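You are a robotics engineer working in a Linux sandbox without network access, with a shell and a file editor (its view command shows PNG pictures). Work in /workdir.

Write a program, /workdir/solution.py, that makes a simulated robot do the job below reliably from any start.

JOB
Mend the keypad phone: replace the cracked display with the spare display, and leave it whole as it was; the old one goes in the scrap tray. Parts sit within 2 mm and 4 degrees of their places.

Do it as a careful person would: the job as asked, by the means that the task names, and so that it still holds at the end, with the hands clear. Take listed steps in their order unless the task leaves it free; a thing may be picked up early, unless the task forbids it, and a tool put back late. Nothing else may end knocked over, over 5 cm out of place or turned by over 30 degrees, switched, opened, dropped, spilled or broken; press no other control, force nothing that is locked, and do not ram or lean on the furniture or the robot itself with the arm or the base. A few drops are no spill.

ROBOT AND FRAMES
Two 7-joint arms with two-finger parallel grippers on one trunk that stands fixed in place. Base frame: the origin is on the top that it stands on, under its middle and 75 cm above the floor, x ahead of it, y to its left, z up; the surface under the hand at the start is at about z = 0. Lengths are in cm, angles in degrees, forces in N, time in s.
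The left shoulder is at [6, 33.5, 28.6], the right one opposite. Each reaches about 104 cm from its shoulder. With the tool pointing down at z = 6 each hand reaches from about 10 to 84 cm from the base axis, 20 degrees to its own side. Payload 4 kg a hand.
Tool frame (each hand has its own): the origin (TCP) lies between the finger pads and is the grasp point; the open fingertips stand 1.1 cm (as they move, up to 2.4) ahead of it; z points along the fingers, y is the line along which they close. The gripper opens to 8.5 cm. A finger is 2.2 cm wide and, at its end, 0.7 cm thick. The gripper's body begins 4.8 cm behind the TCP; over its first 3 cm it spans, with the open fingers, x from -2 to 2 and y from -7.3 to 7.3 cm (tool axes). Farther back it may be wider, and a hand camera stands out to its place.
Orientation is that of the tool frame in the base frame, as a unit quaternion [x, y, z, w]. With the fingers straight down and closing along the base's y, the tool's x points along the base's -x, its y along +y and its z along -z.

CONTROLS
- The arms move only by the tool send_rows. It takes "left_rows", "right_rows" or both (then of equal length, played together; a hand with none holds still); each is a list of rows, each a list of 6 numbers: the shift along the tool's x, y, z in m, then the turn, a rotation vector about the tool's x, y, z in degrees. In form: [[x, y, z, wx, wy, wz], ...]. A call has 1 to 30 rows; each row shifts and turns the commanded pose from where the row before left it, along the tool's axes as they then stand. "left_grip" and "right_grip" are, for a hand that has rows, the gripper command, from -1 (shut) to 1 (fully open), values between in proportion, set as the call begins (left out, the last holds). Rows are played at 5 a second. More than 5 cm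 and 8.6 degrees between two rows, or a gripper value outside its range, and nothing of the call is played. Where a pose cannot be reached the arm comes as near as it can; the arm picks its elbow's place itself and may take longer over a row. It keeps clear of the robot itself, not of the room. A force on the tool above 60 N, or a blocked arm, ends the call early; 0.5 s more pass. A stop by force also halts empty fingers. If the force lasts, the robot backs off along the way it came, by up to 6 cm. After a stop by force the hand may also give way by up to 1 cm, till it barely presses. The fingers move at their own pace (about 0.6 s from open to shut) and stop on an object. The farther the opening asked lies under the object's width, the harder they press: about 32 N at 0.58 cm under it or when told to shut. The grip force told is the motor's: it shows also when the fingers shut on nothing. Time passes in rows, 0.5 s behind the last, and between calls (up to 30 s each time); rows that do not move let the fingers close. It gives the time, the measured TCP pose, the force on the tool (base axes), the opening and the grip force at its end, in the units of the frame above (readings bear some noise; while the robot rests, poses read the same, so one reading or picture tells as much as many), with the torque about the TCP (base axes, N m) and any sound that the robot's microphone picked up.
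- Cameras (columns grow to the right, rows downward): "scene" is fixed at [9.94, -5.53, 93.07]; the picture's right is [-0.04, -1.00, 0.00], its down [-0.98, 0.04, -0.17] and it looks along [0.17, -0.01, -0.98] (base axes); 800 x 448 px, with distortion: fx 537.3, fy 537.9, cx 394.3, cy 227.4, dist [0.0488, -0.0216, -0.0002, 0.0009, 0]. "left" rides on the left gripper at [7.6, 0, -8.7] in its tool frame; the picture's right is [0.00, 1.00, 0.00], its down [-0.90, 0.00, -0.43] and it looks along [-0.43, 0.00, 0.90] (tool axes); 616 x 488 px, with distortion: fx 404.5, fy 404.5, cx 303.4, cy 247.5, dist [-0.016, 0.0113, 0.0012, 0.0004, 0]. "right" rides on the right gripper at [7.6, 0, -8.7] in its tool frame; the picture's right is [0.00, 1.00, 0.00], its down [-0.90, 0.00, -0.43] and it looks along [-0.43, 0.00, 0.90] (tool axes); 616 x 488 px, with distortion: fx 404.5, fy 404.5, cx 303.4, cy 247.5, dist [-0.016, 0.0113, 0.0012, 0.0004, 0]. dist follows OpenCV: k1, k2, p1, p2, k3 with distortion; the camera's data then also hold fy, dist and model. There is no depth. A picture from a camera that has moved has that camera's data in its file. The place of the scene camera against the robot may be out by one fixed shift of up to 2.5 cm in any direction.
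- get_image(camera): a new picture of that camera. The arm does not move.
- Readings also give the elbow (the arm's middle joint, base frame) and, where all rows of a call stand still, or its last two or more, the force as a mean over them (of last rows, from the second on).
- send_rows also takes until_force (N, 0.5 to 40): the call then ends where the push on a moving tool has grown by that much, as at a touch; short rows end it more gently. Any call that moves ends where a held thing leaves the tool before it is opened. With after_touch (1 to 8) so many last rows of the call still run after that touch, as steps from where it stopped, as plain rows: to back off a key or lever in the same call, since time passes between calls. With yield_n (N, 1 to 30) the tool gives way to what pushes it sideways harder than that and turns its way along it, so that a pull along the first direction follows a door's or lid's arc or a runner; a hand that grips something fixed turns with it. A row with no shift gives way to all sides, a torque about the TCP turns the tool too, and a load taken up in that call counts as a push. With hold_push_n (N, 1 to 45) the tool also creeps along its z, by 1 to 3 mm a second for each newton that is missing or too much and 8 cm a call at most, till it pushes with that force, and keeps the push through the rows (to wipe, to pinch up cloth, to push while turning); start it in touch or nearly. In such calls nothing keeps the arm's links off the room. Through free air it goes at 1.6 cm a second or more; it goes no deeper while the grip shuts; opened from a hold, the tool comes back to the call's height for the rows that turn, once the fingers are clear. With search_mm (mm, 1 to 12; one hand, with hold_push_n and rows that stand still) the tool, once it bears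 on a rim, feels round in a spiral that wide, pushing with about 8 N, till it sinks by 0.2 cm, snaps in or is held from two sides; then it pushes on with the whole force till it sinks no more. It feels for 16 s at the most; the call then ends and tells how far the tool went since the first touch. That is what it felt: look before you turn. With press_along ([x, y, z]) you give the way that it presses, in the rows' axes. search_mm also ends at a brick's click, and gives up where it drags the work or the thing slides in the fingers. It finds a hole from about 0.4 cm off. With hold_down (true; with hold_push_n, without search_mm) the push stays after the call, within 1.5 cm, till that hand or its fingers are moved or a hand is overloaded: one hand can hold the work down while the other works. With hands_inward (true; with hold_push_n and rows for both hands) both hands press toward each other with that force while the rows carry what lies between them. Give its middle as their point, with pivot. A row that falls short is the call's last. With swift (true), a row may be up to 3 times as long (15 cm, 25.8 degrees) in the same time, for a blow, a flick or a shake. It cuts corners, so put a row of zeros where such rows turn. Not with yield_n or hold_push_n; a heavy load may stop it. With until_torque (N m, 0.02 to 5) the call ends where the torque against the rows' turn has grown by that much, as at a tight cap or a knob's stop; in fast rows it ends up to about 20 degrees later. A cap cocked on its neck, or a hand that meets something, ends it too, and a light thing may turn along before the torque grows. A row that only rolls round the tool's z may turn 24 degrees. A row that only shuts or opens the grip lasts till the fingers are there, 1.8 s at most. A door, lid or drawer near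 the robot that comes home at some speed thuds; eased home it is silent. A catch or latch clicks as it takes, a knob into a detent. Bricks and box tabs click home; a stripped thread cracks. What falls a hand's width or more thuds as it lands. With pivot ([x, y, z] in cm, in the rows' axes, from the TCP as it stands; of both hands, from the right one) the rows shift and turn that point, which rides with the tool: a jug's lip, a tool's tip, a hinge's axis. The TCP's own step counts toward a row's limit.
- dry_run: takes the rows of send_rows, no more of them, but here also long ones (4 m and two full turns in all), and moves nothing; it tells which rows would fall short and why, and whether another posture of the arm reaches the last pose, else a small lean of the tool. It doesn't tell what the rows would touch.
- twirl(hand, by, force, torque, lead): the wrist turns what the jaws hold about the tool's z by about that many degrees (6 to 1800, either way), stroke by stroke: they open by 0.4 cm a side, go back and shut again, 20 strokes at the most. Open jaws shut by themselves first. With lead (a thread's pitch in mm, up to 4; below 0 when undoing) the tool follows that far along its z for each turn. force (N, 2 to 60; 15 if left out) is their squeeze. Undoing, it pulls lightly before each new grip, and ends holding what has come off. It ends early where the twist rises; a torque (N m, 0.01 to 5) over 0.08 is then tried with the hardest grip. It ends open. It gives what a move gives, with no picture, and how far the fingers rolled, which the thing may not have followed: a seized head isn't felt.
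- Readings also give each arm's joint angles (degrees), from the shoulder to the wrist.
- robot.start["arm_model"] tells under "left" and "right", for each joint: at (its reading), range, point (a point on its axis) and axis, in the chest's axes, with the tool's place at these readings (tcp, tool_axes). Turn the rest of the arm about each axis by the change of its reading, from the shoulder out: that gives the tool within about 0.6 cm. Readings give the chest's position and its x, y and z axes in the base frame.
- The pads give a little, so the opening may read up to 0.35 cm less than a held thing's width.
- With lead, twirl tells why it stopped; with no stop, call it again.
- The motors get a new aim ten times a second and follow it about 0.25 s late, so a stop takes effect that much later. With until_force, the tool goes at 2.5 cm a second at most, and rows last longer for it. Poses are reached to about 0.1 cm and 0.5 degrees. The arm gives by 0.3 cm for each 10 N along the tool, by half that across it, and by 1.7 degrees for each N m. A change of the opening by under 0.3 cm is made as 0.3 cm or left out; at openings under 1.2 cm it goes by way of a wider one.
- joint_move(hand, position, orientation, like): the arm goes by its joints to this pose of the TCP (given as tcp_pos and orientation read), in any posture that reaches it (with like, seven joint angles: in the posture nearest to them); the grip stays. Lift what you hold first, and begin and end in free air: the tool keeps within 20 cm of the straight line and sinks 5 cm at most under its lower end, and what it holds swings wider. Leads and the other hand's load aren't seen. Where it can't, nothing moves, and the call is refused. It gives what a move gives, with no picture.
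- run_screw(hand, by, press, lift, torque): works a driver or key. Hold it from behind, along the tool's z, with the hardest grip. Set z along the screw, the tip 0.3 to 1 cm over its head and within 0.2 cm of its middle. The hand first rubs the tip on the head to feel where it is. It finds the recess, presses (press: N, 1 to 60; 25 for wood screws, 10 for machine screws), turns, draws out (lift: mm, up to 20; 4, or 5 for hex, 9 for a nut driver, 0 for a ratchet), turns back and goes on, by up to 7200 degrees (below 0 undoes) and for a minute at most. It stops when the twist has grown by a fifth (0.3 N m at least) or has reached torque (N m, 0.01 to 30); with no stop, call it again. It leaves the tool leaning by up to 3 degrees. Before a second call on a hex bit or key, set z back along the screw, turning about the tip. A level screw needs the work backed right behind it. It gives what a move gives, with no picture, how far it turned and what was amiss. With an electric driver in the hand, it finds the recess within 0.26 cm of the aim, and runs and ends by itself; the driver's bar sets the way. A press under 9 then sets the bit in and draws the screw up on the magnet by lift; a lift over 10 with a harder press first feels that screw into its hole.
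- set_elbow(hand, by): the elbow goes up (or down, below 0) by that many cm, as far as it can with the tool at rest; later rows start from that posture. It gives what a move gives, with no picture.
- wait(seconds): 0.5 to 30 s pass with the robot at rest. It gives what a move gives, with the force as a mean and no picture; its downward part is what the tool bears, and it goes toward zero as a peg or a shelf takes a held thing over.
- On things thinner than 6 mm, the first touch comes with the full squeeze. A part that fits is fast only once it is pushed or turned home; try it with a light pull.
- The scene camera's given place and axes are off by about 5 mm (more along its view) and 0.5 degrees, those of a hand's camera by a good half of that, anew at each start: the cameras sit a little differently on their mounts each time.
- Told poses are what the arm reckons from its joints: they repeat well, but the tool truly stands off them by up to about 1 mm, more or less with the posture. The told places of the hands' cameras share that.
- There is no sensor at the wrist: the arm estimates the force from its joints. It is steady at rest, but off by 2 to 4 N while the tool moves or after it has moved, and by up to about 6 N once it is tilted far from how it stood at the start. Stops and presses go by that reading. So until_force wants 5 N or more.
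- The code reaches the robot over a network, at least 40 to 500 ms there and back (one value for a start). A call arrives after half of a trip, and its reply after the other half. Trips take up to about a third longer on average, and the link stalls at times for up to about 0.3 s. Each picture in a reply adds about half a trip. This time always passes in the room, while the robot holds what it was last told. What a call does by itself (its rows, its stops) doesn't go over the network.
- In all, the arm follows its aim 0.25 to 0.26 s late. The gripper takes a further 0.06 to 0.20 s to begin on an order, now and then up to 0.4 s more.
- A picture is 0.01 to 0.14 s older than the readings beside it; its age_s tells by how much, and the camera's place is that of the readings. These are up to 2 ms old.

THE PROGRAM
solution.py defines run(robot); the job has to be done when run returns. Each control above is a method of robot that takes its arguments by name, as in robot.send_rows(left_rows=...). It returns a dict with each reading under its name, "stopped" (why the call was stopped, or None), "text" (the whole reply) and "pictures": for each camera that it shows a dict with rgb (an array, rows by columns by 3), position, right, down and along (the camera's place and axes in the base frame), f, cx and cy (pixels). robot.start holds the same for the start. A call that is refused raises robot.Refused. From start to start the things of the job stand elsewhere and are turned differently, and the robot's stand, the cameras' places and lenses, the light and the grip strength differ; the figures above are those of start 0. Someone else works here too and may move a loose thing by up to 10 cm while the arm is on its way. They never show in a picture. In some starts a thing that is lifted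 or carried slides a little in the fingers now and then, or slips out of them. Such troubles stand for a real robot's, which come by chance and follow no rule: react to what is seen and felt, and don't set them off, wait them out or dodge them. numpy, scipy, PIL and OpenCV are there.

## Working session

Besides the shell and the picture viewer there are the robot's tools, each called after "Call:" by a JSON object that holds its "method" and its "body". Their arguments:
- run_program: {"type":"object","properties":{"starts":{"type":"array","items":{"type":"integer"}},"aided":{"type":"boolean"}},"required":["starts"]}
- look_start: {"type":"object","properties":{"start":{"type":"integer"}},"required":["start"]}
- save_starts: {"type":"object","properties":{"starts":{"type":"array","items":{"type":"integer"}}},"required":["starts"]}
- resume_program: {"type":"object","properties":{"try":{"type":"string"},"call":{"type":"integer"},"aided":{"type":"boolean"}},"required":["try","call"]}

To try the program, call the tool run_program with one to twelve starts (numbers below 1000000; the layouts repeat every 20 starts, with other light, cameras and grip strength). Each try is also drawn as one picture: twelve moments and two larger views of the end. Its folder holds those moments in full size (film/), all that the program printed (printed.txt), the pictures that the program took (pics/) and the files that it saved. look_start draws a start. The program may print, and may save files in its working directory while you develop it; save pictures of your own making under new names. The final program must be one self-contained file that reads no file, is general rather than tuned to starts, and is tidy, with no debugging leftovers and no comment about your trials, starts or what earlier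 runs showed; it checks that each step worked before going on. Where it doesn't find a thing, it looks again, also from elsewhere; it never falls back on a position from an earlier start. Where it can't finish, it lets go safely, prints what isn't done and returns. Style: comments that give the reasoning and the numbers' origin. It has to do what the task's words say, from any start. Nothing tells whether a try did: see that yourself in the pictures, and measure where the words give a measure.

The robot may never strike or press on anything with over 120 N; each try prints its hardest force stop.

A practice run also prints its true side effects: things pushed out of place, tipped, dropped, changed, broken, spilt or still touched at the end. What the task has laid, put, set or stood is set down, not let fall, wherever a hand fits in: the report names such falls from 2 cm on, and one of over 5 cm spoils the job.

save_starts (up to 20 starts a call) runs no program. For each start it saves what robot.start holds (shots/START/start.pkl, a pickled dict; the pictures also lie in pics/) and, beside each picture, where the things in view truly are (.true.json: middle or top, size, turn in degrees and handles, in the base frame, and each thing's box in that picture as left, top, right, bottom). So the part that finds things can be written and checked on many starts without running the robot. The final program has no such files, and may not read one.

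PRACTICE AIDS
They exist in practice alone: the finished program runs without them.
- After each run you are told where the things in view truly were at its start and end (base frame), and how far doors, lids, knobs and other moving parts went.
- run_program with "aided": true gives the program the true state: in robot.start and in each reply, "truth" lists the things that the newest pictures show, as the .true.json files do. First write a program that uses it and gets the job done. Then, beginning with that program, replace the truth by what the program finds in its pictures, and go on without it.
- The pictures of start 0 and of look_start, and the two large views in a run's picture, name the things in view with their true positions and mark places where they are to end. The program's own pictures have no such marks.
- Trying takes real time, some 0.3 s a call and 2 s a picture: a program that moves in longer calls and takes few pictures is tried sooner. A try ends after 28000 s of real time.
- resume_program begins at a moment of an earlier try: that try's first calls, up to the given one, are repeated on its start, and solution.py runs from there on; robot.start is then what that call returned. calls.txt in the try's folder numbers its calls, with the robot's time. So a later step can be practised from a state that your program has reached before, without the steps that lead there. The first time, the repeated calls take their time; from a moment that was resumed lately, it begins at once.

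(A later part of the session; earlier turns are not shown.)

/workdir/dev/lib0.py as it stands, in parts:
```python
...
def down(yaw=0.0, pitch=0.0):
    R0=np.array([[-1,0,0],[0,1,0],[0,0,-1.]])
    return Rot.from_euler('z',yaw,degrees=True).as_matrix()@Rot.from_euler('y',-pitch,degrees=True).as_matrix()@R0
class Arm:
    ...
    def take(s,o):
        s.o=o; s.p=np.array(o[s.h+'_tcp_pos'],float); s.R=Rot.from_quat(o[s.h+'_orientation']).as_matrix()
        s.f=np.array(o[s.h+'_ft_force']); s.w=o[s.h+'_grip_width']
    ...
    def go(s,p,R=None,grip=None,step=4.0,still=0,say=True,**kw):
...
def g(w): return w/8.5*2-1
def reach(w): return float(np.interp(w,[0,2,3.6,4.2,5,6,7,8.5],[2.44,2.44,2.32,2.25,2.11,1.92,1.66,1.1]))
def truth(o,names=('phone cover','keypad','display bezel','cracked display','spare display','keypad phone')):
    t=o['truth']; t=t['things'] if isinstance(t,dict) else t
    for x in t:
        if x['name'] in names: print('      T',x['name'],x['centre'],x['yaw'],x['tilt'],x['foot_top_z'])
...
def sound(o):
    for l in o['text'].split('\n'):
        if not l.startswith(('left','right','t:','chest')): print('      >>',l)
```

View /tmp/a.png

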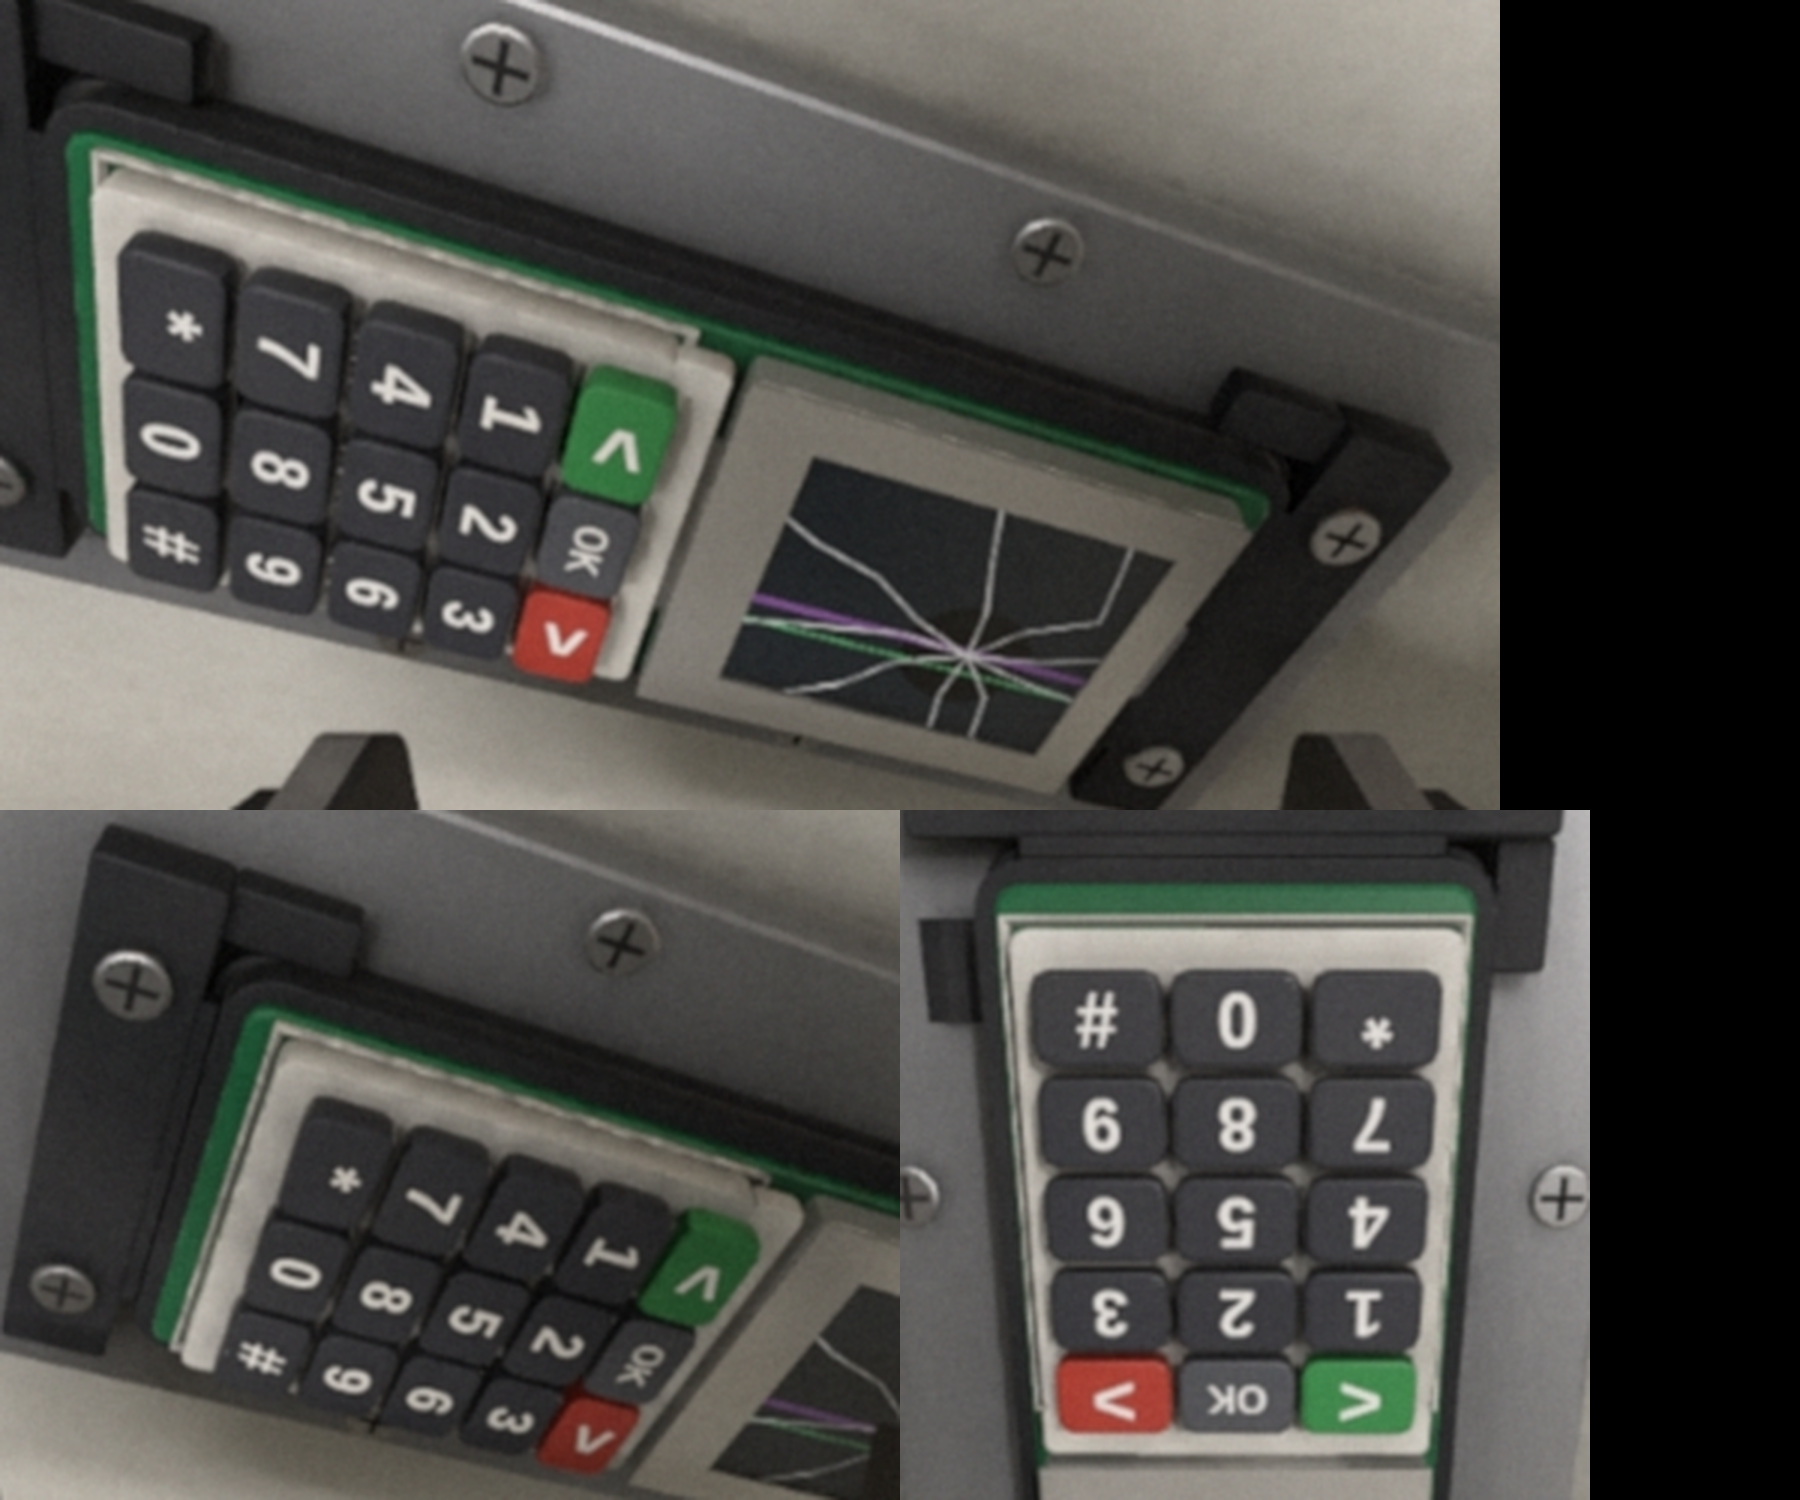

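View /tmp/b.png

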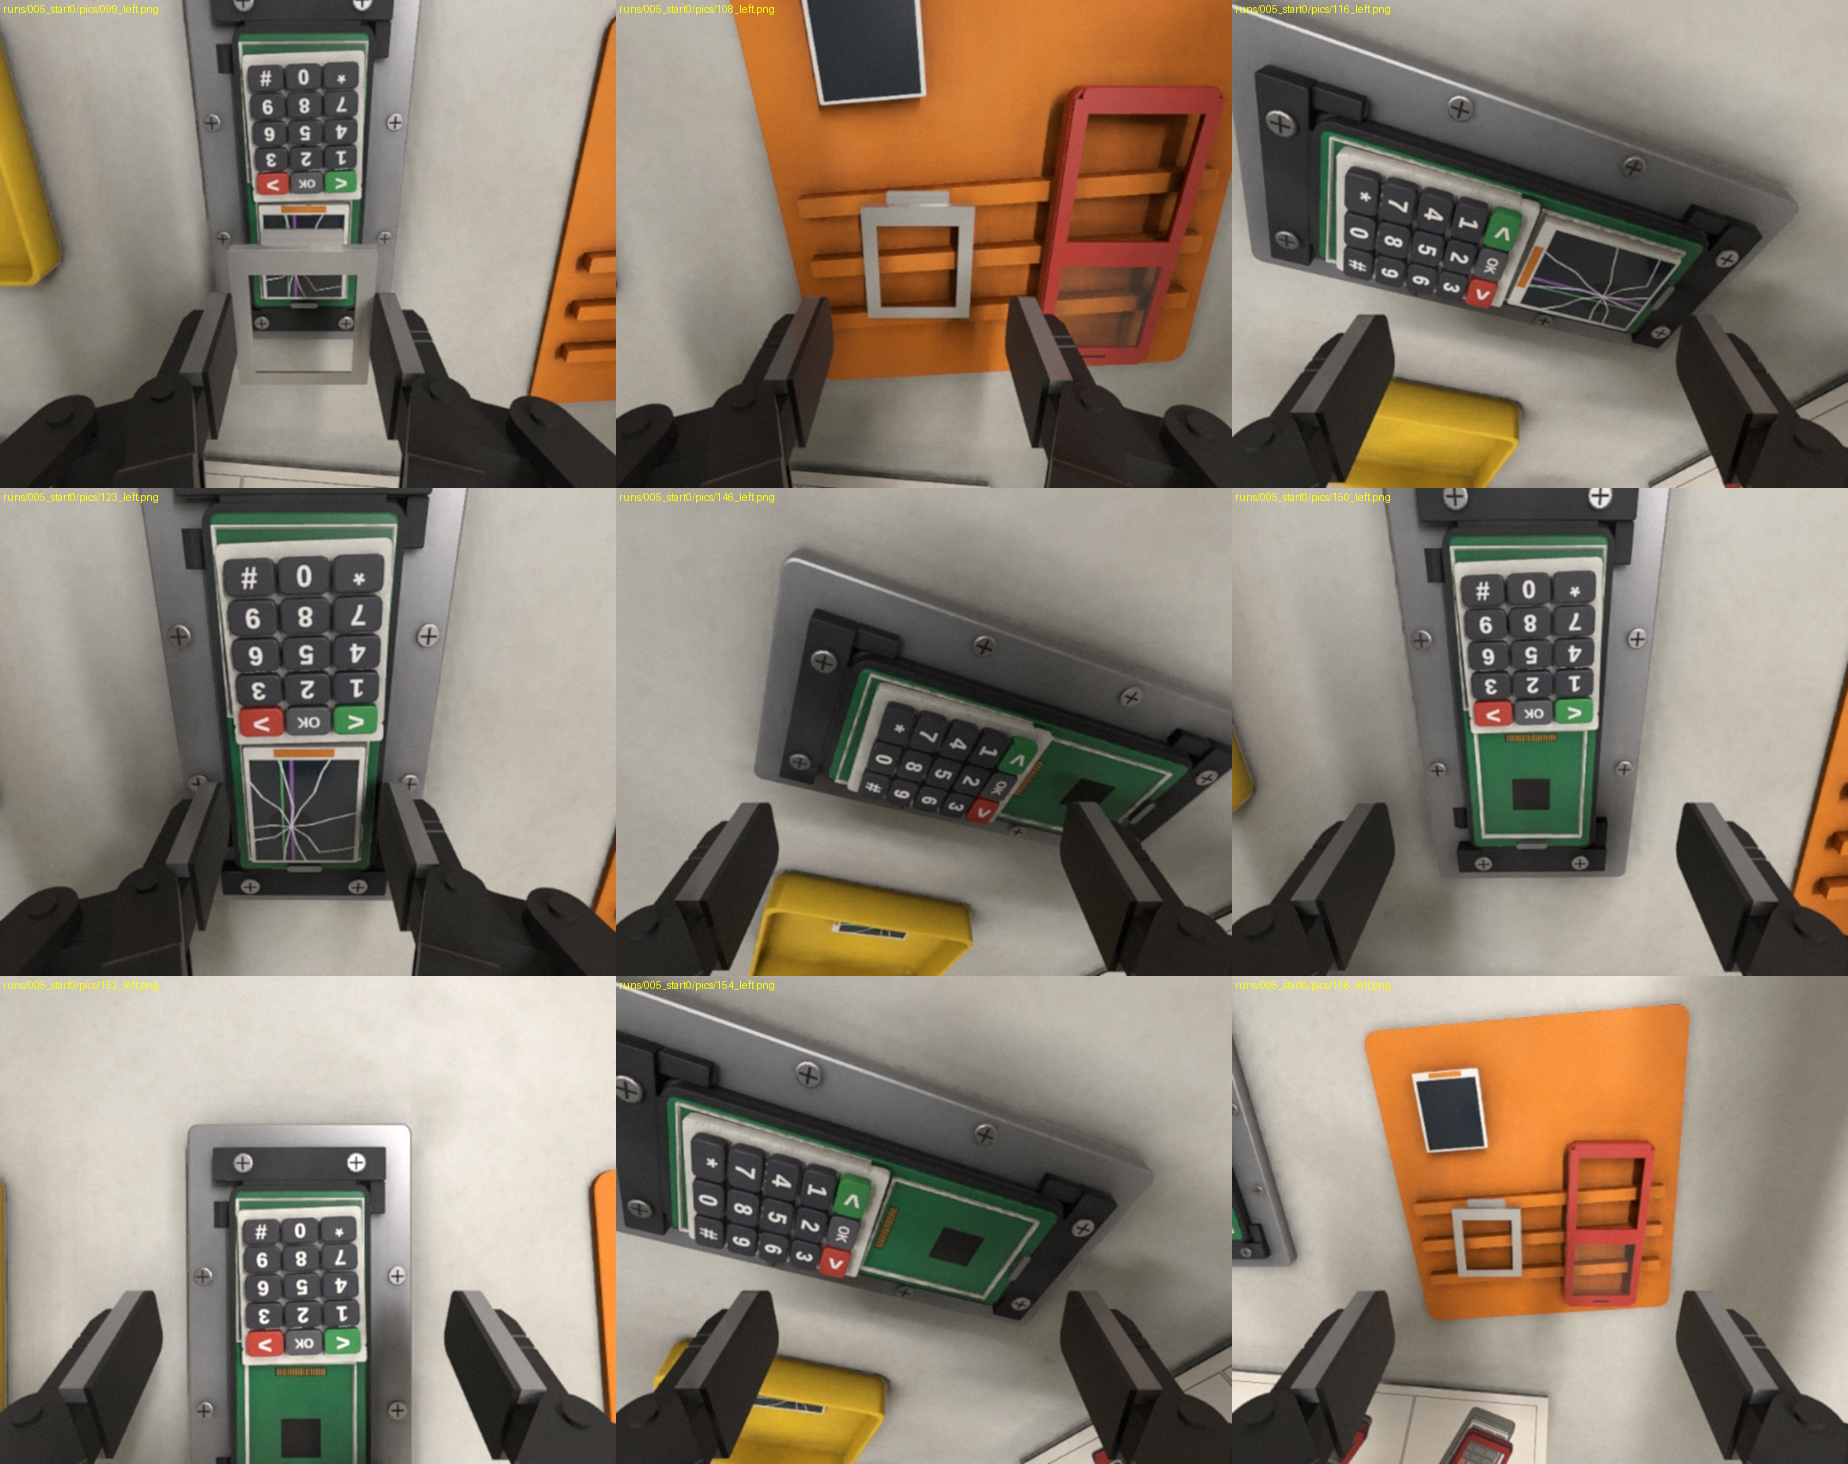

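```bash
cd /workdir; cat > dev/e5.py <<'EOF'
def path(A,pts,**kw):
    rows=[];c=A.cp.copy()
    for p in pts:
        rows.append([float(x) for x in A.cR.T@(np.array(p)-c)/100]+[0,0,0]); c=np.array(p,float)
    A.take(A.r.send_rows(**{A.h+'_rows':rows},**kw)); A.cp=c
def run(robot):
    L=Arm(robot,'left'); rng=np.random.default_rng(0)
    L.go([33,3,15],down(0,0))
    for mode in ['plain','ilc','spiral3','spiral2xyz','step']:
        for k in range(5):
            T=np.array([30,-5,7])+rng.uniform(-2,2,3)*[1,1,.3]
            L.go(T+[rng.uniform(-5,5),10,1],say=False); L.go(T+[0,0,1],say=False)
            errs=[]
            def rec(): errs.append(np.round((L.p-T)*10,1).tolist())
            if mode=='plain':
                path(L,[T+[0,0,.5],T]); rec()
                path(L,[T]*5); rec()
                L.take(robot.wait(seconds=3)); rec()
            if mode=='ilc':
                b=np.zeros(3)
                for i in range(4):
                    path(L,[T+b+[0,0,.5],T+b+[0,0,.5],T+b+[0,0,.25],T+b]); rec(); b+=T-L.p
            if mode=='step':
                path(L,[T+[0,0,.5],T]); rec()
                for i in range(5):
                    path(L,[L.cp+(T-L.p)]); rec()
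            if mode=='spiral3':
                b=np.zeros(3)
                for i in range(3):
                    n=16
                    path(L,[T+b+0.3*(1-j/n)*np.array([np.cos(j*1.57),np.sin(j*1.57),0]) for j in range(n+1)]); rec(); b+=T-L.p
            if mode=='spiral2xyz':
                b=np.zeros(3)
                for i in range(3):
                    n=12
                    path(L,[T+b+0.2*(1-j/n)*np.array([np.cos(j*1.57),np.sin(j*1.57),np.cos(j*1.57)]) for j in range(n+1)]); rec(); b+=T-L.p
            print(mode,errs,np.round(np.degrees(Rot.from_matrix(L.R@L.cR.T).as_rotvec()),2))
EOF
cat dev/lib0.py dev/e5.py > solution.py
```

```text
(no output)
```

Call:
{"method": "run_program", "body": {"starts": [1]}}

```text
start 1: the program ran to its end; ended at 260 s after 146 calls; force stops 0; side effects: none; picture: runs/006_start1/film.png
truly, at the start (base frame, cm): spare display middle [21.8, 12.2, 1.3], turned -85.0 degrees; keypad middle [26.2, -5.0, 2.3], turned -90.0 degrees; display bezel middle [31.3, -5.0, 2.2], turned -90.0 degrees; phone cover middle [28.8, -5.0, 2.2], turned -90.0 degrees; cracked display middle [31.5, -5.0, 2.2], turned -90.0 degrees; scrap top [25.2, -22.2, 0.4], turned -66.0 degrees; leaflet middle [55.9, -4.3, 13.3], turned -85.0 degrees; parts mat middle [26.9, 17.1, 0.6], turned -85.0 degrees; keypad phone middle [28.8, -5.0, 1.5], turned -90.0 degrees; scrap tray middle [25.2, -22.2, 1.1], turned -66.0 degrees
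truly, at the end (base frame, cm): spare display middle [21.8, 12.2, 1.3], turned -85.0 degrees; keypad middle [26.2, -5.0, 2.3], turned -90.0 degrees; display bezel middle [31.3, -5.0, 2.2], turned -90.0 degrees; phone cover middle [28.8, -5.0, 2.2], turned -90.0 degrees; cracked display middle [31.5, -5.0, 2.2], turned -90.0 degrees; scrap top [25.2, -22.2, 0.4], turned -66.0 degrees; keypad phone middle [28.8, -5.0, 1.5], turned -90.0 degrees; scrap tray middle [25.2, -22.2, 1.1], turned -66.0 degrees; parts mat middle [26.9, 17.1, 0.6], turned -85.0 degrees; leaflet middle [55.9, -4.3, 13.3], turned -85.0 degrees
left go [33  3 15] at [32.95  2.94 14.92] rot err [0.11 0.   0.  ] f [-0.8 -1.4 -1. ] w 8.52 0.0 stop None t 2.8 []
plain [[-0.1, 0.2, -1.4], [0.1, 0.0, -0.9], [0.0, 0.0, -1.0]] [0. 0. 0.]
plain [[0.5, -0.2, -0.8], [0.5, -0.1, -0.5], [0.5, -0.1, -0.5]] [0. 0. 0.]
plain [[-0.0, -0.3, -0.4], [-0.0, -0.1, -0.3], [-0.0, -0.1, -0.3]] [0. 0. 0.]
plain [[0.3, 0.1, -0.7], [0.4, 0.1, -0.5], [0.4, 0.1, -0.5]] [0. 0. 0.]
plain [[0.2, 0.3, -0.7], [0.2, 0.3, -0.5], [0.2, 0.3, -0.5]] [0. 0. 0.]
ilc [[-0.1, 0.4, -0.4], [0.9, -0.1, -0.4], [-0.3, 0.6, 0.5], [-0.6, -0.7, -0.4]] [0. 0. 0.]
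ilc [[0.2, 0.4, -0.6], [-0.0, -0.0, -0.5], [0.2, 0.5, 0.0], [-0.0, -0.7, 0.6]] [0. 0. 0.]
ilc [[0.6, 0.6, -0.4], [-0.2, -0.2, 0.3], [0.1, -0.0, -0.2], [0.4, -0.0, -0.7]] [0.11 0.   0.  ]
ilc [[0.1, 0.4, -0.7], [0.1, -0.2, 0.3], [0.1, -0.3, 0.1], [0.3, 0.1, -0.0]] [0. 0. 0.]
ilc [[0.3, 0.0, -0.5], [-0.2, 0.3, -0.1], [0.2, 0.1, 0.4], [-0.3, 0.7, -0.0]] [0. 0. 0.]
spiral3 [[0.2, 1.2, -0.3], [0.2, -0.2, -0.0], [0.1, 0.0, -0.0]] [0. 0. 0.]
spiral3 [[1.3, 1.1, -0.4], [-0.1, -0.1, 0.2], [-0.4, -0.3, -0.2]] [0. 0. 0.]
spiral3 [[1.3, 1.0, -0.6], [0.4, -0.3, 0.1], [0.2, -0.5, -0.2]] [0. 0. 0.]
spiral3 [[2.6, 1.2, -0.2], [0.2, -0.8, -0.7], [0.3, 1.0, 0.2]] [0. 0. 0.]
spiral3 [[3.3, 0.7, -0.5], [0.4, 0.9, -0.5], [0.5, 0.0, 0.3]] [0. 0. 0.]
spiral2xyz [[3.6, 2.0, -0.2], [-0.1, -0.6, -1.0], [0.1, 0.6, 1.0]] [0. 0. 0.]
spiral2xyz [[4.0, 1.2, -0.2], [-0.7, 0.4, -0.7], [0.1, 0.4, 0.2]] [0. 0. 0.]
spiral2xyz [[3.4, 1.2, -1.0], [0.4, 0.7, 0.3], [-0.2, -0.5, -0.1]] [0. 0. 0.]
spiral2xyz [[3.6, 1.9, -0.7], [0.5, -0.2, 0.1], [-0.6, -0.2, -0.3]] [0. 0. 0.]
spiral2xyz [[3.4, 1.7, -1.0], [0.6, 0.7, 0.2], [-0.8, -0.3, 0.3]] [0. 0. 0.]
step [[3.5, 1.8, -1.4], [0.1, 0.9, 0.1], [0.2, -0.7, 0.4], [-0.3, 0.0, 0.4], [-0.4, 0.0, 0.1], [0.6, -0.1, -0.2]] [0. 0. 0.]
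step [[3.1, 2.7, -0.5], [0.3, -0.1, -0.4], [0.1, 0.0, 0.5], [0.5, 0.1, -0.5], [-0.6, 0.5, 0.7], [0.0, -1.1, -0.5]] [0. 0. 0.]
step [[3.4, 3.4, -1.0], [-0.1, -0.7, 0.2], [0.4, 0.2, 0.5], [-0.7, 0.4, -0.7], [0.6, 0.1, 0.5], [0.3, -0.8, -0.7]] [0. 0. 0.]
step [[3.6, 3.2, -0.9], [0.1, 0.1, 0.0], [0.2, 0.2, -0.2], [-0.1, -0.9, -0.2], [0.2, 0.1, 0.9], [-0.8, 0.3, -0.7]] [0. 0. 0.]
step [[3.9, 3.3, -0.8], [-0.1, -0.7, -0.1], [0.2, 0.4, 0.3], [0.1, 0.5, -0.7], [-0.4, -0.4, 0.6], [-0.4, -0.3, 0.6]] [0. 0. 0.]
```

```bash
cd /workdir; cat >> dev/lib0.py <<'EOF'
def path(A,pts,**kw):
    rows=[];c=A.cp.copy()
    for p in pts:
        rows.append([float(x) for x in A.cR.T@(np.array(p)-c)/100]+[0,0,0]); c=np.array(p,float)
    A.take(A.r.send_rows(**{A.h+'_rows':rows},**kw)); A.cp=c
    return A.o
SHOTS=[]
def shot(A,tag):
    o=A.r.get_image(camera=A.h); p=o['pictures'][A.h]
    SHOTS.append(dict(tag=tag,pic=p,tcp=A.p.copy(),R=A.R.copy(),w=A.w,truth=o.get('truth'),hand=A.h))
def dump(): pickle.dump(SHOTS,open('shots.pkl','wb'))
EOF
cat > dev/e6.py <<'EOF'
def run(robot):
    L=Arm(robot,'left'); rng=np.random.default_rng(0)
    L.go([33,3,15],down(0,0))
    T=np.array([29,-5,6.])
    L.go(T+[0,0,1],say=False); L.go(T,say=False)
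    for name,d in [('tiny',0.001),('small',0.02),('mid',0.1)]:
        for i in range(8):
            path(L,[T+[0,0,d*(i%2*2-1)]]); shot(L,name); print(name,np.round((L.p-L.cp)*10,1),SHOTS[-1]['pic']['position'],L.o['left_joint angles'])
    for i in range(6):
        path(L,[T+[0,0,0.1*(i%2*2-1)]]*4); shot(L,'still'); print('still',np.round((L.p-L.cp)*10,1),SHOTS[-1]['pic']['position'])
    dump()
EOF
cat dev/lib0.py dev/e6.py > solution.py
```

```text
(no output)
```

Call:
{"method": "run_program", "body": {"starts": [1], "aided": true}}

```text
start 1: the program ran to its end; ended at 38 s after 63 calls; force stops 0; side effects: none; picture: runs/007_start1/film.png
truly, at the start (base frame, cm): spare display middle [21.8, 12.2, 1.3], turned -85.0 degrees; keypad middle [26.2, -5.0, 2.3], turned -90.0 degrees; display bezel middle [31.3, -5.0, 2.2], turned -90.0 degrees; phone cover middle [28.8, -5.0, 2.2], turned -90.0 degrees; cracked display middle [31.5, -5.0, 2.2], turned -90.0 degrees; scrap top [25.2, -22.2, 0.4], turned -66.0 degrees; leaflet middle [55.9, -4.3, 13.3], turned -85.0 degrees; parts mat middle [26.9, 17.1, 0.6], turned -85.0 degrees; keypad phone middle [28.8, -5.0, 1.5], turned -90.0 degrees; scrap tray middle [25.2, -22.2, 1.1], turned -66.0 degrees
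truly, at the end (base frame, cm): spare display middle [21.8, 12.2, 1.3], turned -85.0 degrees; keypad middle [26.2, -5.0, 2.3], turned -90.0 degrees; display bezel middle [31.3, -5.0, 2.2], turned -90.0 degrees; phone cover middle [28.8, -5.0, 2.2], turned -90.0 degrees; cracked display middle [31.5, -5.0, 2.2], turned -90.0 degrees; scrap top [25.2, -22.2, 0.4], turned -66.0 degrees; keypad phone middle [28.8, -5.0, 1.5], turned -90.0 degrees; scrap tray middle [25.2, -22.2, 1.1], turned -66.0 degrees; parts mat middle [26.9, 17.1, 0.6], turned -85.0 degrees; leaflet middle [55.9, -4.3, 13.3], turned -85.0 degrees
left go [33  3 15] at [32.99  3.   14.9 ] rot err [0.11 0.   0.  ] f [-2.7  0.4  0.5] w 8.52 0.0 stop None t 2.0 []
tiny [ 0.1 -0.3 -0.6] [21.29 -4.97 14.58] [49.2, 38.5, -13.9, 105.3, 14.1, 37.9, 108.6]
tiny [ 0.1 -0.3 -0.5] [21.29 -4.97 14.59] [49.2, 38.5, -13.9, 105.3, 14.1, 37.9, 108.6]
tiny [ 0.1 -0.3 -0.5] [21.29 -4.97 14.59] [49.2, 38.5, -13.9, 105.3, 14.1, 37.9, 108.6]
tiny [ 0.2 -0.4 -0.5] [21.29 -4.97 14.59] [49.2, 38.5, -13.9, 105.3, 14.1, 37.9, 108.6]
tiny [ 0.2 -0.3 -0.5] [21.29 -4.97 14.59] [49.2, 38.5, -13.9, 105.3, 14.1, 37.9, 108.6]
tiny [ 0.1 -0.3 -0.6] [21.29 -4.97 14.59] [49.2, 38.5, -13.9, 105.3, 14.1, 37.9, 108.6]
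tiny [ 0.1 -0.4 -0.5] [21.29 -4.97 14.59] [49.2, 38.5, -13.9, 105.3, 14.1, 37.9, 108.6]
tiny [ 0.1 -0.4 -0.5] [21.29 -4.97 14.59] [49.2, 38.5, -13.9, 105.3, 14.1, 37.9, 108.6]
small [ 0.2 -0.3 -0.3] [21.29 -4.97 14.59] [49.2, 38.5, -13.9, 105.3, 14.1, 37.9, 108.6]
small [ 0.2 -0.3 -0.7] [21.29 -4.97 14.59] [49.2, 38.5, -13.9, 105.3, 14.1, 37.9, 108.6]
small [ 0.2 -0.4 -0.3] [21.29 -4.97 14.59] [49.2, 38.5, -13.9, 105.3, 14.1, 37.9, 108.6]
small [ 0.1 -0.3 -0.7] [21.29 -4.97 14.59] [49.2, 38.5, -13.9, 105.3, 14.1, 37.9, 108.6]
small [ 0.1 -0.3 -0.3] [21.29 -4.97 14.59] [49.2, 38.5, -13.9, 105.3, 14.1, 37.9, 108.6]
small [ 0.1 -0.4 -0.7] [21.29 -4.97 14.59] [49.2, 38.5, -13.9, 105.3, 14.1, 37.9, 108.6]
small [ 0.1 -0.4 -0.3] [21.29 -4.97 14.59] [49.2, 38.5, -13.9, 105.3, 14.1, 37.9, 108.6]
small [ 0.2 -0.3 -0.8] [21.29 -4.97 14.59] [49.2, 38.5, -13.9, 105.3, 14.1, 37.9, 108.6]
mid [ 0.2 -0.2 -0.6] [21.3  -4.94 14.47] [49.3, 38.6, -13.9, 105.3, 14.2, 37.8, 108.5]
mid [ 0.3 -0.2 -0.5] [21.29 -4.99 14.69] [49.2, 38.4, -14.0, 105.2, 14.1, 38.0, 108.6]
mid [ 0.2 -0.2 -0.7] [21.29 -4.99 14.47] [49.3, 38.6, -13.9, 105.3, 14.2, 37.8, 108.5]
mid [ 0.1 -0.3 -0.7] [21.31 -4.98 14.68] [49.2, 38.4, -14.0, 105.2, 14.1, 38.0, 108.5]
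mid [ 0.2 -0.3 -0.7] [21.3  -4.99 14.45] [49.2, 38.7, -14.0, 105.3, 14.2, 37.8, 108.4]
mid [-0.1 -0.3 -0.8] [21.3  -4.96 14.67] [49.2, 38.4, -14.1, 105.2, 14.2, 38.0, 108.5]
mid [ 0.1 -0.4 -1. ] [21.29 -4.98 14.45] [49.2, 38.7, -14.0, 105.3, 14.3, 37.7, 108.4]
mid [ 0.1 -0.2 -0.7] [21.29 -4.97 14.68] [49.1, 38.4, -14.1, 105.2, 14.2, 38.0, 108.5]
still [ 0.  -0.2 -0.8] [21.28 -4.98 14.47]
still [-0.1  0.  -0.6] [21.29 -4.96 14.66]
still [ 0.1  0.  -0.6] [21.25 -4.93 14.46]
still [ 0.  -0.1 -0.9] [21.29 -4.95 14.68]
still [-0.2 -0.1 -0.6] [21.29 -4.94 14.46]
still [-0.2 -0.2 -0.7] [21.26 -4.95 14.67]
```

```bash
cd /workdir; cat > dev/e7.py <<'EOF'
def run(robot):
    L=Arm(robot,'left'); rng=np.random.default_rng(0)
    L.go([33,3,15],down(0,0))
    T=np.array([29,-5,6.])
    L.go(T+[0,0,1],say=False); L.go(T,say=False)
    for d,lat,n,kw in [(0.06,0,1,{}),(0.1,0,1,{}),(0.1,0.03,1,{}),(0.2,0.03,1,{}),(0.2,0.03,4,{}),(0.4,0,1,{}),(0.4,0,4,{}),(0.2,0.03,1,dict(until_force=8)),(0,0.03,1,{}),(0,0.1,1,{})]:
        E=[];C=[]
        for i in range(14):
            q=T+[0,0,d*(i%2)]+np.r_[rng.normal(0,1,2)*lat,0]; c=L.cp.copy()
            path(L,[c+(q-c)*(k+1)/n for k in range(n)],**kw); E.append((L.p-L.cp)*10); C.append((q-c)*10)
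        E=np.array(E);C=np.array(C)
        print(d,lat,n,kw,'mean',E.mean(0).round(2),'sd',E.std(0).round(2),'dsd',np.diff(E,axis=0).std(0).round(2))
        if lat and not d:
            for e,c in zip(E,C): print('    ',c.round(2),e.round(1))
EOF
cat dev/lib0.py dev/e7.py > solution.py
```

```text
(no output)
```

Call:
{"method": "run_program", "body": {"starts": [2], "aided": true}}

```text
start 2: the program ran to its end; ended at 136 s after 143 calls; force stops 0; side effects: none; picture: runs/008_start2/film.png
truly, at the start (base frame, cm): spare display middle [33.1, 9.1, 1.3], turned -69.0 degrees; keypad middle [26.2, -5.0, 2.3], turned -90.0 degrees; display bezel middle [31.3, -5.0, 2.2], turned -90.0 degrees; phone cover middle [28.8, -5.0, 2.2], turned -90.0 degrees; cracked display middle [31.5, -5.0, 2.2], turned -90.0 degrees; scrap top [23.1, -17.0, 0.4], turned -87.0 degrees; leaflet middle [60.5, -11.3, 13.3], turned -91.0 degrees; parts mat middle [36.6, 15.3, 0.6], turned -69.0 degrees; keypad phone middle [28.8, -5.0, 1.5], turned -90.0 degrees
truly, at the end (base frame, cm): spare display middle [33.1, 9.1, 1.3], turned -69.0 degrees; keypad middle [26.2, -5.0, 2.3], turned -90.0 degrees; display bezel middle [31.3, -5.0, 2.2], turned -90.0 degrees; phone cover middle [28.8, -5.0, 2.2], turned -90.0 degrees; cracked display middle [31.5, -5.0, 2.2], turned -90.0 degrees; scrap top [23.1, -17.0, 0.4], turned -87.0 degrees; keypad phone middle [28.8, -5.0, 1.5], turned -90.0 degrees; scrap tray middle [23.1, -17.0, 1.1], turned -87.0 degrees; parts mat middle [36.6, 15.3, 0.6], turned -69.0 degrees; leaflet middle [60.5, -11.3, 13.3], turned -91.0 degrees
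left go [33  3 15] at [33.04  3.04 14.94] rot err [ 0.11 -0.11 -0.11] f [ 1.1 -1.4  0.6] w 8.51 0.1 stop None t 1.8 []
0.06 0 1 {} mean [ 0.3  0.1 -0.5] sd [0.  0.  0.3] dsd [0.  0.  0.6]
0.1 0 1 {} mean [ 0.38 -0.04 -0.27] sd [0.11 0.2  0.15] dsd [0.14 0.16 0.24]
0.1 0.03 1 {} mean [ 0.28  0.3  -0.17] sd [0.28 0.34 0.12] dsd [0.4  0.53 0.21]
0.2 0.03 1 {} mean [ 0.32  0.52 -0.34] sd [0.24 0.34 0.25] dsd [0.31 0.47 0.37]
0.2 0.03 4 {} mean [ 0.68 -0.06 -0.31] sd [0.41 0.34 0.34] dsd [0.5  0.31 0.57]
0.4 0 1 {} mean [ 0.77  0.1  -0.33] sd [0.2  0.26 0.28] dsd [0.34 0.35 0.42]
0.4 0 4 {} mean [ 0.76 -0.01 -0.35] sd [0.19 0.16 0.19] dsd [0.25 0.17 0.35]
0.2 0.03 1 {'until_force': 8} mean [ 0.66 -0.11 -0.19] sd [0.28 0.33 0.24] dsd [0.35 0.56 0.25]
0 0.03 1 {} mean [ 0.73  0.02 -0.59] sd [0.31 0.37 0.07] dsd [0.47 0.57 0.11]
     [ 0.04  0.2  -2.  ] [ 0.3 -0.  -0.7]
     [ 0.45 -0.45  0.  ] [ 0.8 -0.1 -0.5]
     [-0.44 -0.26  0.  ] [ 0.8  0.4 -0.6]
     [-0.07 -0.14  0.  ] [ 0.9  0.5 -0.6]
     [0.57 0.92 0.  ] [ 0.3 -0.4 -0.6]
     [-0.74 -0.83  0.  ] [ 1.1  0.5 -0.6]
     [-0.15  0.07  0.  ] [ 1.2  0.4 -0.6]
     [-0.4  -0.05  0.  ] [ 0.2 -0.3 -0.4]
     [1.32 0.24 0.  ] [ 0.6  0.  -0.6]
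     [-0.13 -0.04  0.  ] [ 0.6  0.  -0.7]
     [0.27 0.21 0.  ] [ 0.4 -0.2 -0.6]
     [-0.64  0.71  0.  ] [ 1.  -0.9 -0.6]
     [ 0.02 -1.13  0.  ] [ 1.   0.3 -0.6]
     [0.16 0.35 0.  ] [ 0.8 -0.1 -0.6]
0 0.1 1 {} mean [ 0.71  0.14 -0.21] sd [0.39 0.31 0.17] dsd [0.59 0.49 0.23]
     [ 1.01 -0.91  0.  ] [ 1.1  0.2 -0.3]
     [-0.26  1.77  0.  ] [ 0.7 -0.1 -0.5]
     [-1.47 -0.69  0.  ] [ 0.9 -0.1 -0.3]
     [-0.16  2.18  0.  ] [ 0.9  0.1 -0.4]
     [ 0.13 -2.8   0.  ] [-0.2  0.2 -0.1]
     [-0.36  0.11  0.  ] [ 0.3  0.2 -0.3]
     [1.06 1.11 0.  ] [ 0.9 -0.1  0. ]
     [-0.6  -0.95  0.  ] [ 1.1 -0.2 -0.2]
     [-0.81 -0.64  0.  ] [ 0.7  1.  -0.4]
     [4.17 1.87 0.  ] [0.5 0.1 0. ]
     [-3.54 -2.38  0.  ] [ 1.2  0.5 -0.3]
     [-0.19  1.32  0.  ] [ 0.3  0.2 -0.1]
     [ 1.01 -0.72  0.  ] [1.1 0.  0. ]
     [-1.32  2.17  0.  ] [ 0.5 -0.2  0. ]
```

```bash
cd /workdir; cat > dev/e8.py <<'EOF'
def views(L,x,y,z,tag,home=True):
    for (dx,dy,dz,yaw,pit) in [(0,0,3.5,0,0),(0,0,6.5,0,0),(0,0,3.0,0,-25),(0,0,3.5,-50,0),(0,0,3.5,50,0),(0,0,3.5,0,20)]:
        Rm=down(yaw,pit); 
        L.go(np.array([x,y,z+dz])-Rm[:,0]*[1,1,0]*(1.5 if pit>=0 else 4.0),Rm,grip=1,say=False); shot(L,tag)
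    L.go([x,y,z+5],down(0,0),say=False)
def snd(o): return [l for l in o['text'].split('\n') if l.startswith('heard')]
def put(L,x,y,z,w):
    L.go([x,y,L.cp[2]],say=False); shot(L,'held')
    L.go([x,y,z+1.0],step=1,say=False)
    L.go([x,y,z-1],step=0.2,until_force=5)
    o=L.go(L.cp,grip=g(w),still=3,say=False); 
    o=L.go(L.cp+[0,0,3],step=1,say=False); truth(o)
def probe(L,P,F):
    for off in [(0,0),(.07,0),(-.07,0),(0,.07),(0,-.07),(.14,0),(-.14,0),(0,.14),(0,-.14),(.22,0),(-.22,0),(0,.22),(0,-.22)]:
        T=P+[off[0],off[1],0]
        b=L.cp-L.p
        L.go(T+b+[0,0,.9],step=.3,say=False); s0=snd(L.o)
        L.go(L.cp+(T+[0,0,.6]-L.p),say=False); e=L.p-P
        c=L.cp.copy()
        path(L,[c-[0,0,0.1*k] for k in range(1,14)],until_force=F); 
        s=snd(L.o); print('probe',off,'hover',np.round(e[:2]*10,1),'end',np.round((L.p-P)*10,1),'f',L.f,'w',L.w,s0,s,(L.o['stopped'] or '')[:18])
        if L.o['stopped']: L.cp=np.r_[c[:2],L.p[2]]
        L.go(L.cp+[0,0,.8],step=.2,say=False); 
        if snd(L.o): print('       up',snd(L.o),L.o['stopped'])
def take(L,x,y,ztip,w,tag,F,sq=0.6):
    L.go([x,y,7],grip=g(w+1.2),say=False); shot(L,tag+'_above')
    L.go([x,y,ztip+reach(w)+.3],step=1,say=False)
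    L.go(L.cp+np.array([x,y,ztip+reach(w)])-L.p,say=False)
    shot(L,tag+'_around')
    sound(L.go(L.cp,grip=g(w-sq),still=3)); P=L.p.copy()
    shot(L,tag+'_gripped')
    o=L.go(L.cp+[0,0,1],step=0.1); sound(o); 
    shot(L,tag+'_lifted')
    if F: probe(L,P,F)
    o=L.go(L.cp+[0,0,1.5],step=1); truth(o)
def run(robot):
    L=Arm(robot,'left')
    L.go([33,3,15],down(0,0)); L.go([28,0,22],down(0,-25)); shot(L,'survey')
    views(L,28.8,-5,2.6,'whole')
    take(L,28.8,-5,1.95,5.0,'cover',8)
    put(L,35,20.5,3.3,6.2)
    views(L,35,20.5,1.9,'cover_mat')
    L.go([28.8,-5,8],say=False)
    views(L,28.8,-5,2.6,'open1')
    take(L,26.2,-5,2.08,4.2,'keypad',6)
    put(L,25.5,20,2.6,5.4)
    views(L,25.5,20,1.0,'keypad_mat')
    L.go([28.8,-5,8],say=False)
    views(L,28.8,-5,2.6,'open2')
    take(L,31.5,-5,2.1,4.3,'bezel',8)
    put(L,35,12.5,3.4,5.5)
    views(L,35,12.5,1.5,'bezel_mat')
    views(L,26.5,11.3,1.5,'spare_mat')
    L.go([28.8,-5,8],say=False)
    views(L,28.8,-5,2.6,'open3')
    take(L,31.5,-5,2.12,3.6,'display',6)
    put(L,27.6,-21.6,2.7,4.6)
    L.go([27.6,-21.6,12],grip=1); shot(L,'tray')
    L.go([28.8,-5,8],say=False)
    views(L,28.8,-5,2.6,'open4')
    L.go([28,0,22],down(0,-25)); shot(L,'survey2')
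    dump()
EOF
cat dev/lib0.py dev/e8.py > solution.py
```

```text
(no output)
```

Call:
{"method": "run_program", "body": {"starts": [0], "aided": true}}

```text
start 0: the program ran to its end; ended at 609 s after 400 calls; force stops 0; side effects: none; picture: runs/009_start0/film.png
truly, at the start (base frame, cm): spare display middle [26.5, 11.3, 1.3], turned -86.0 degrees; keypad middle [26.2, -5.0, 2.3], turned -90.0 degrees; display bezel middle [31.3, -5.0, 2.2], turned -90.0 degrees; phone cover middle [28.8, -5.0, 2.2], turned -90.0 degrees; cracked display middle [31.5, -5.0, 2.2], turned -90.0 degrees; scrap top [27.6, -21.6, 0.4], turned -90.0 degrees; leaflet middle [57.3, -4.9, 13.3], turned -97.0 degrees; scrap tray middle [27.6, -21.6, 1.1], turned -90.0 degrees; parts mat middle [31.6, 16.2, 0.6], turned -86.0 degrees; keypad phone middle [28.8, -5.0, 1.5], turned -90.0 degrees
truly, at the end (base frame, cm): spare display middle [26.5, 11.3, 1.3], turned -86.0 degrees; keypad middle [25.5, 20.2, 0.7], turned -90.0 degrees; display bezel middle [31.2, -5.0, 2.2], turned -90.0 degrees; phone cover middle [30.5, 2.1, 0.4], turned -90.0 degrees; cracked display middle [31.5, -5.0, 2.2], turned -90.0 degrees; scrap top [27.6, -21.6, 0.4], turned -90.0 degrees; keypad phone middle [28.8, -5.0, 1.5], turned -90.0 degrees; parts mat middle [31.6, 16.2, 0.6], turned -86.0 degrees; scrap tray middle [27.6, -21.6, 1.1], turned -90.0 degrees; leaflet middle [59.6, -5.1, 13.3], turned -100.0 degrees
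[-1.   0.3  0.1] f [1.  0.3 4.1] w 3.04 [] [] stopped in row 10 
probe (0, 0.07) hover [0.3 0.5] end [-0.1  0.   0.4] f [ 1.4 -2.   2.3] w 3.04 [] [] stopped in row 11 
probe (0, -0.07) hover [-0.4 -0.5] end [-0.2 -0.8  0.3] f [ 1.7 -0.6  2. ] w 3.04 [] [] stopped in row 10 
probe (0.14, 0) hover [0.5 0.1] end [ 1.3 -0.1  0.1] f [ 2.1 -0.2  2.5] w 3.04 [] [] stopped in row 9 (
probe (-0.14, 0) hover [-1.3  1. ] end [-0.6  0.3  0.2] f [-0.3  0.   1.7] w 3.04 [] [] stopped in row 9 (
probe (0, 0.14) hover [0.4 1.5] end [0.3 1.1 0.2] f [ 0.7 -0.3  3.3] w 3.04 [] [] stopped in row 9 (
probe (0, -0.14) hover [-0.2 -1.3] end [ 0.2 -1.6  0.3] f [ 1.  -1.   2.5] w 3.04 [] [] stopped in row 10 
probe (0.22, 0) hover [2.  0.2] end [ 2.1 -0.2  0.4] f [-0.3  0.6  1.4] w 3.04 [] [] stopped in row 9 (
probe (-0.22, 0) hover [-2.3  0.4] end [-2.1  0.2  0.1] f [-0.8 -2.5  3. ] w 3.04 [] [] stopped in row 9 (
probe (0, 0.22) hover [0.1 2.3] end [-0.2  2.2  0.1] f [ 1.2 -0.8  2. ] w 3.04 [] [] stopped in row 12 
probe (0, -0.22) hover [-0.5 -2.2] end [-0.2 -1.7  0.4] f [1.6 0.  2.9] w 3.04 [] [] stopped in row 9 (
left go [31.56 -5.46  7.13] at [31.57 -5.27  7.1 ] rot err [-0.23 -0.11 -0.23] f [ 0.2 -0.9 -0.2] w 3.04 0.0 stop None t 576.3 []
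      T spare display [26.5, 11.3, 1.3] -86.0 0 [1.1, 1.5]
      T keypad [25.5, 20.2, 0.7] -90.0 0 [0.3, 1.1]
      T display bezel [31.2, -5.0, 2.2] -90.0 0 [2.0, 2.4]
      T phone cover [30.5, 2.1, 0.4] -90.0 0 [0.0, 0.8]
      T cracked display [31.5, -5.0, 2.2] -90.0 0 [2.0, 2.4]
      T keypad phone [28.8, -5.0, 1.5] -90.0 0 [1.0, 2.1]
left go [ 27.6 -21.6   1.7] at [ 27.53 -21.4    2.77] rot err [-0.11 -0.11 -0.11] f [ 2.2 -0.7  2.4] w 3.04 0.4 stop stopped in row 7 (left hand): the force on the tool changed by as much as was asked; the commanded pose now lies on the row's line, as far along as the tool got t 582.8 []
    t: 582.8
      T spare display [26.5, 11.3, 1.3] -86.0 0 [1.1, 1.5]
      T keypad [25.5, 20.2, 0.7] -90.0 0 [0.3, 1.1]
      T display bezel [31.2, -5.0, 2.2] -90.0 0 [2.0, 2.4]
      T phone cover [30.5, 2.1, 0.4] -90.0 0 [0.0, 0.8]
      T cracked display [31.5, -5.0, 2.2] -90.0 0 [2.0, 2.4]
      T keypad phone [28.8, -5.0, 1.5] -90.0 0 [1.0, 2.1]
left go [ 27.6 -21.6  12. ] at [ 27.66 -21.69  12.05] rot err [-0.23  0.   -0.11] f [ 1.7 -0.7  0. ] w 8.5 0.1 stop None t 587.6 []
left go [28  0 22] at [ 2.805e+01 -2.000e-02  2.207e+01] rot err [0.   0.07 0.  ] f [-0.2 -0.9  2.1] w 8.5 0.2 stop None t 608.3 []
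```

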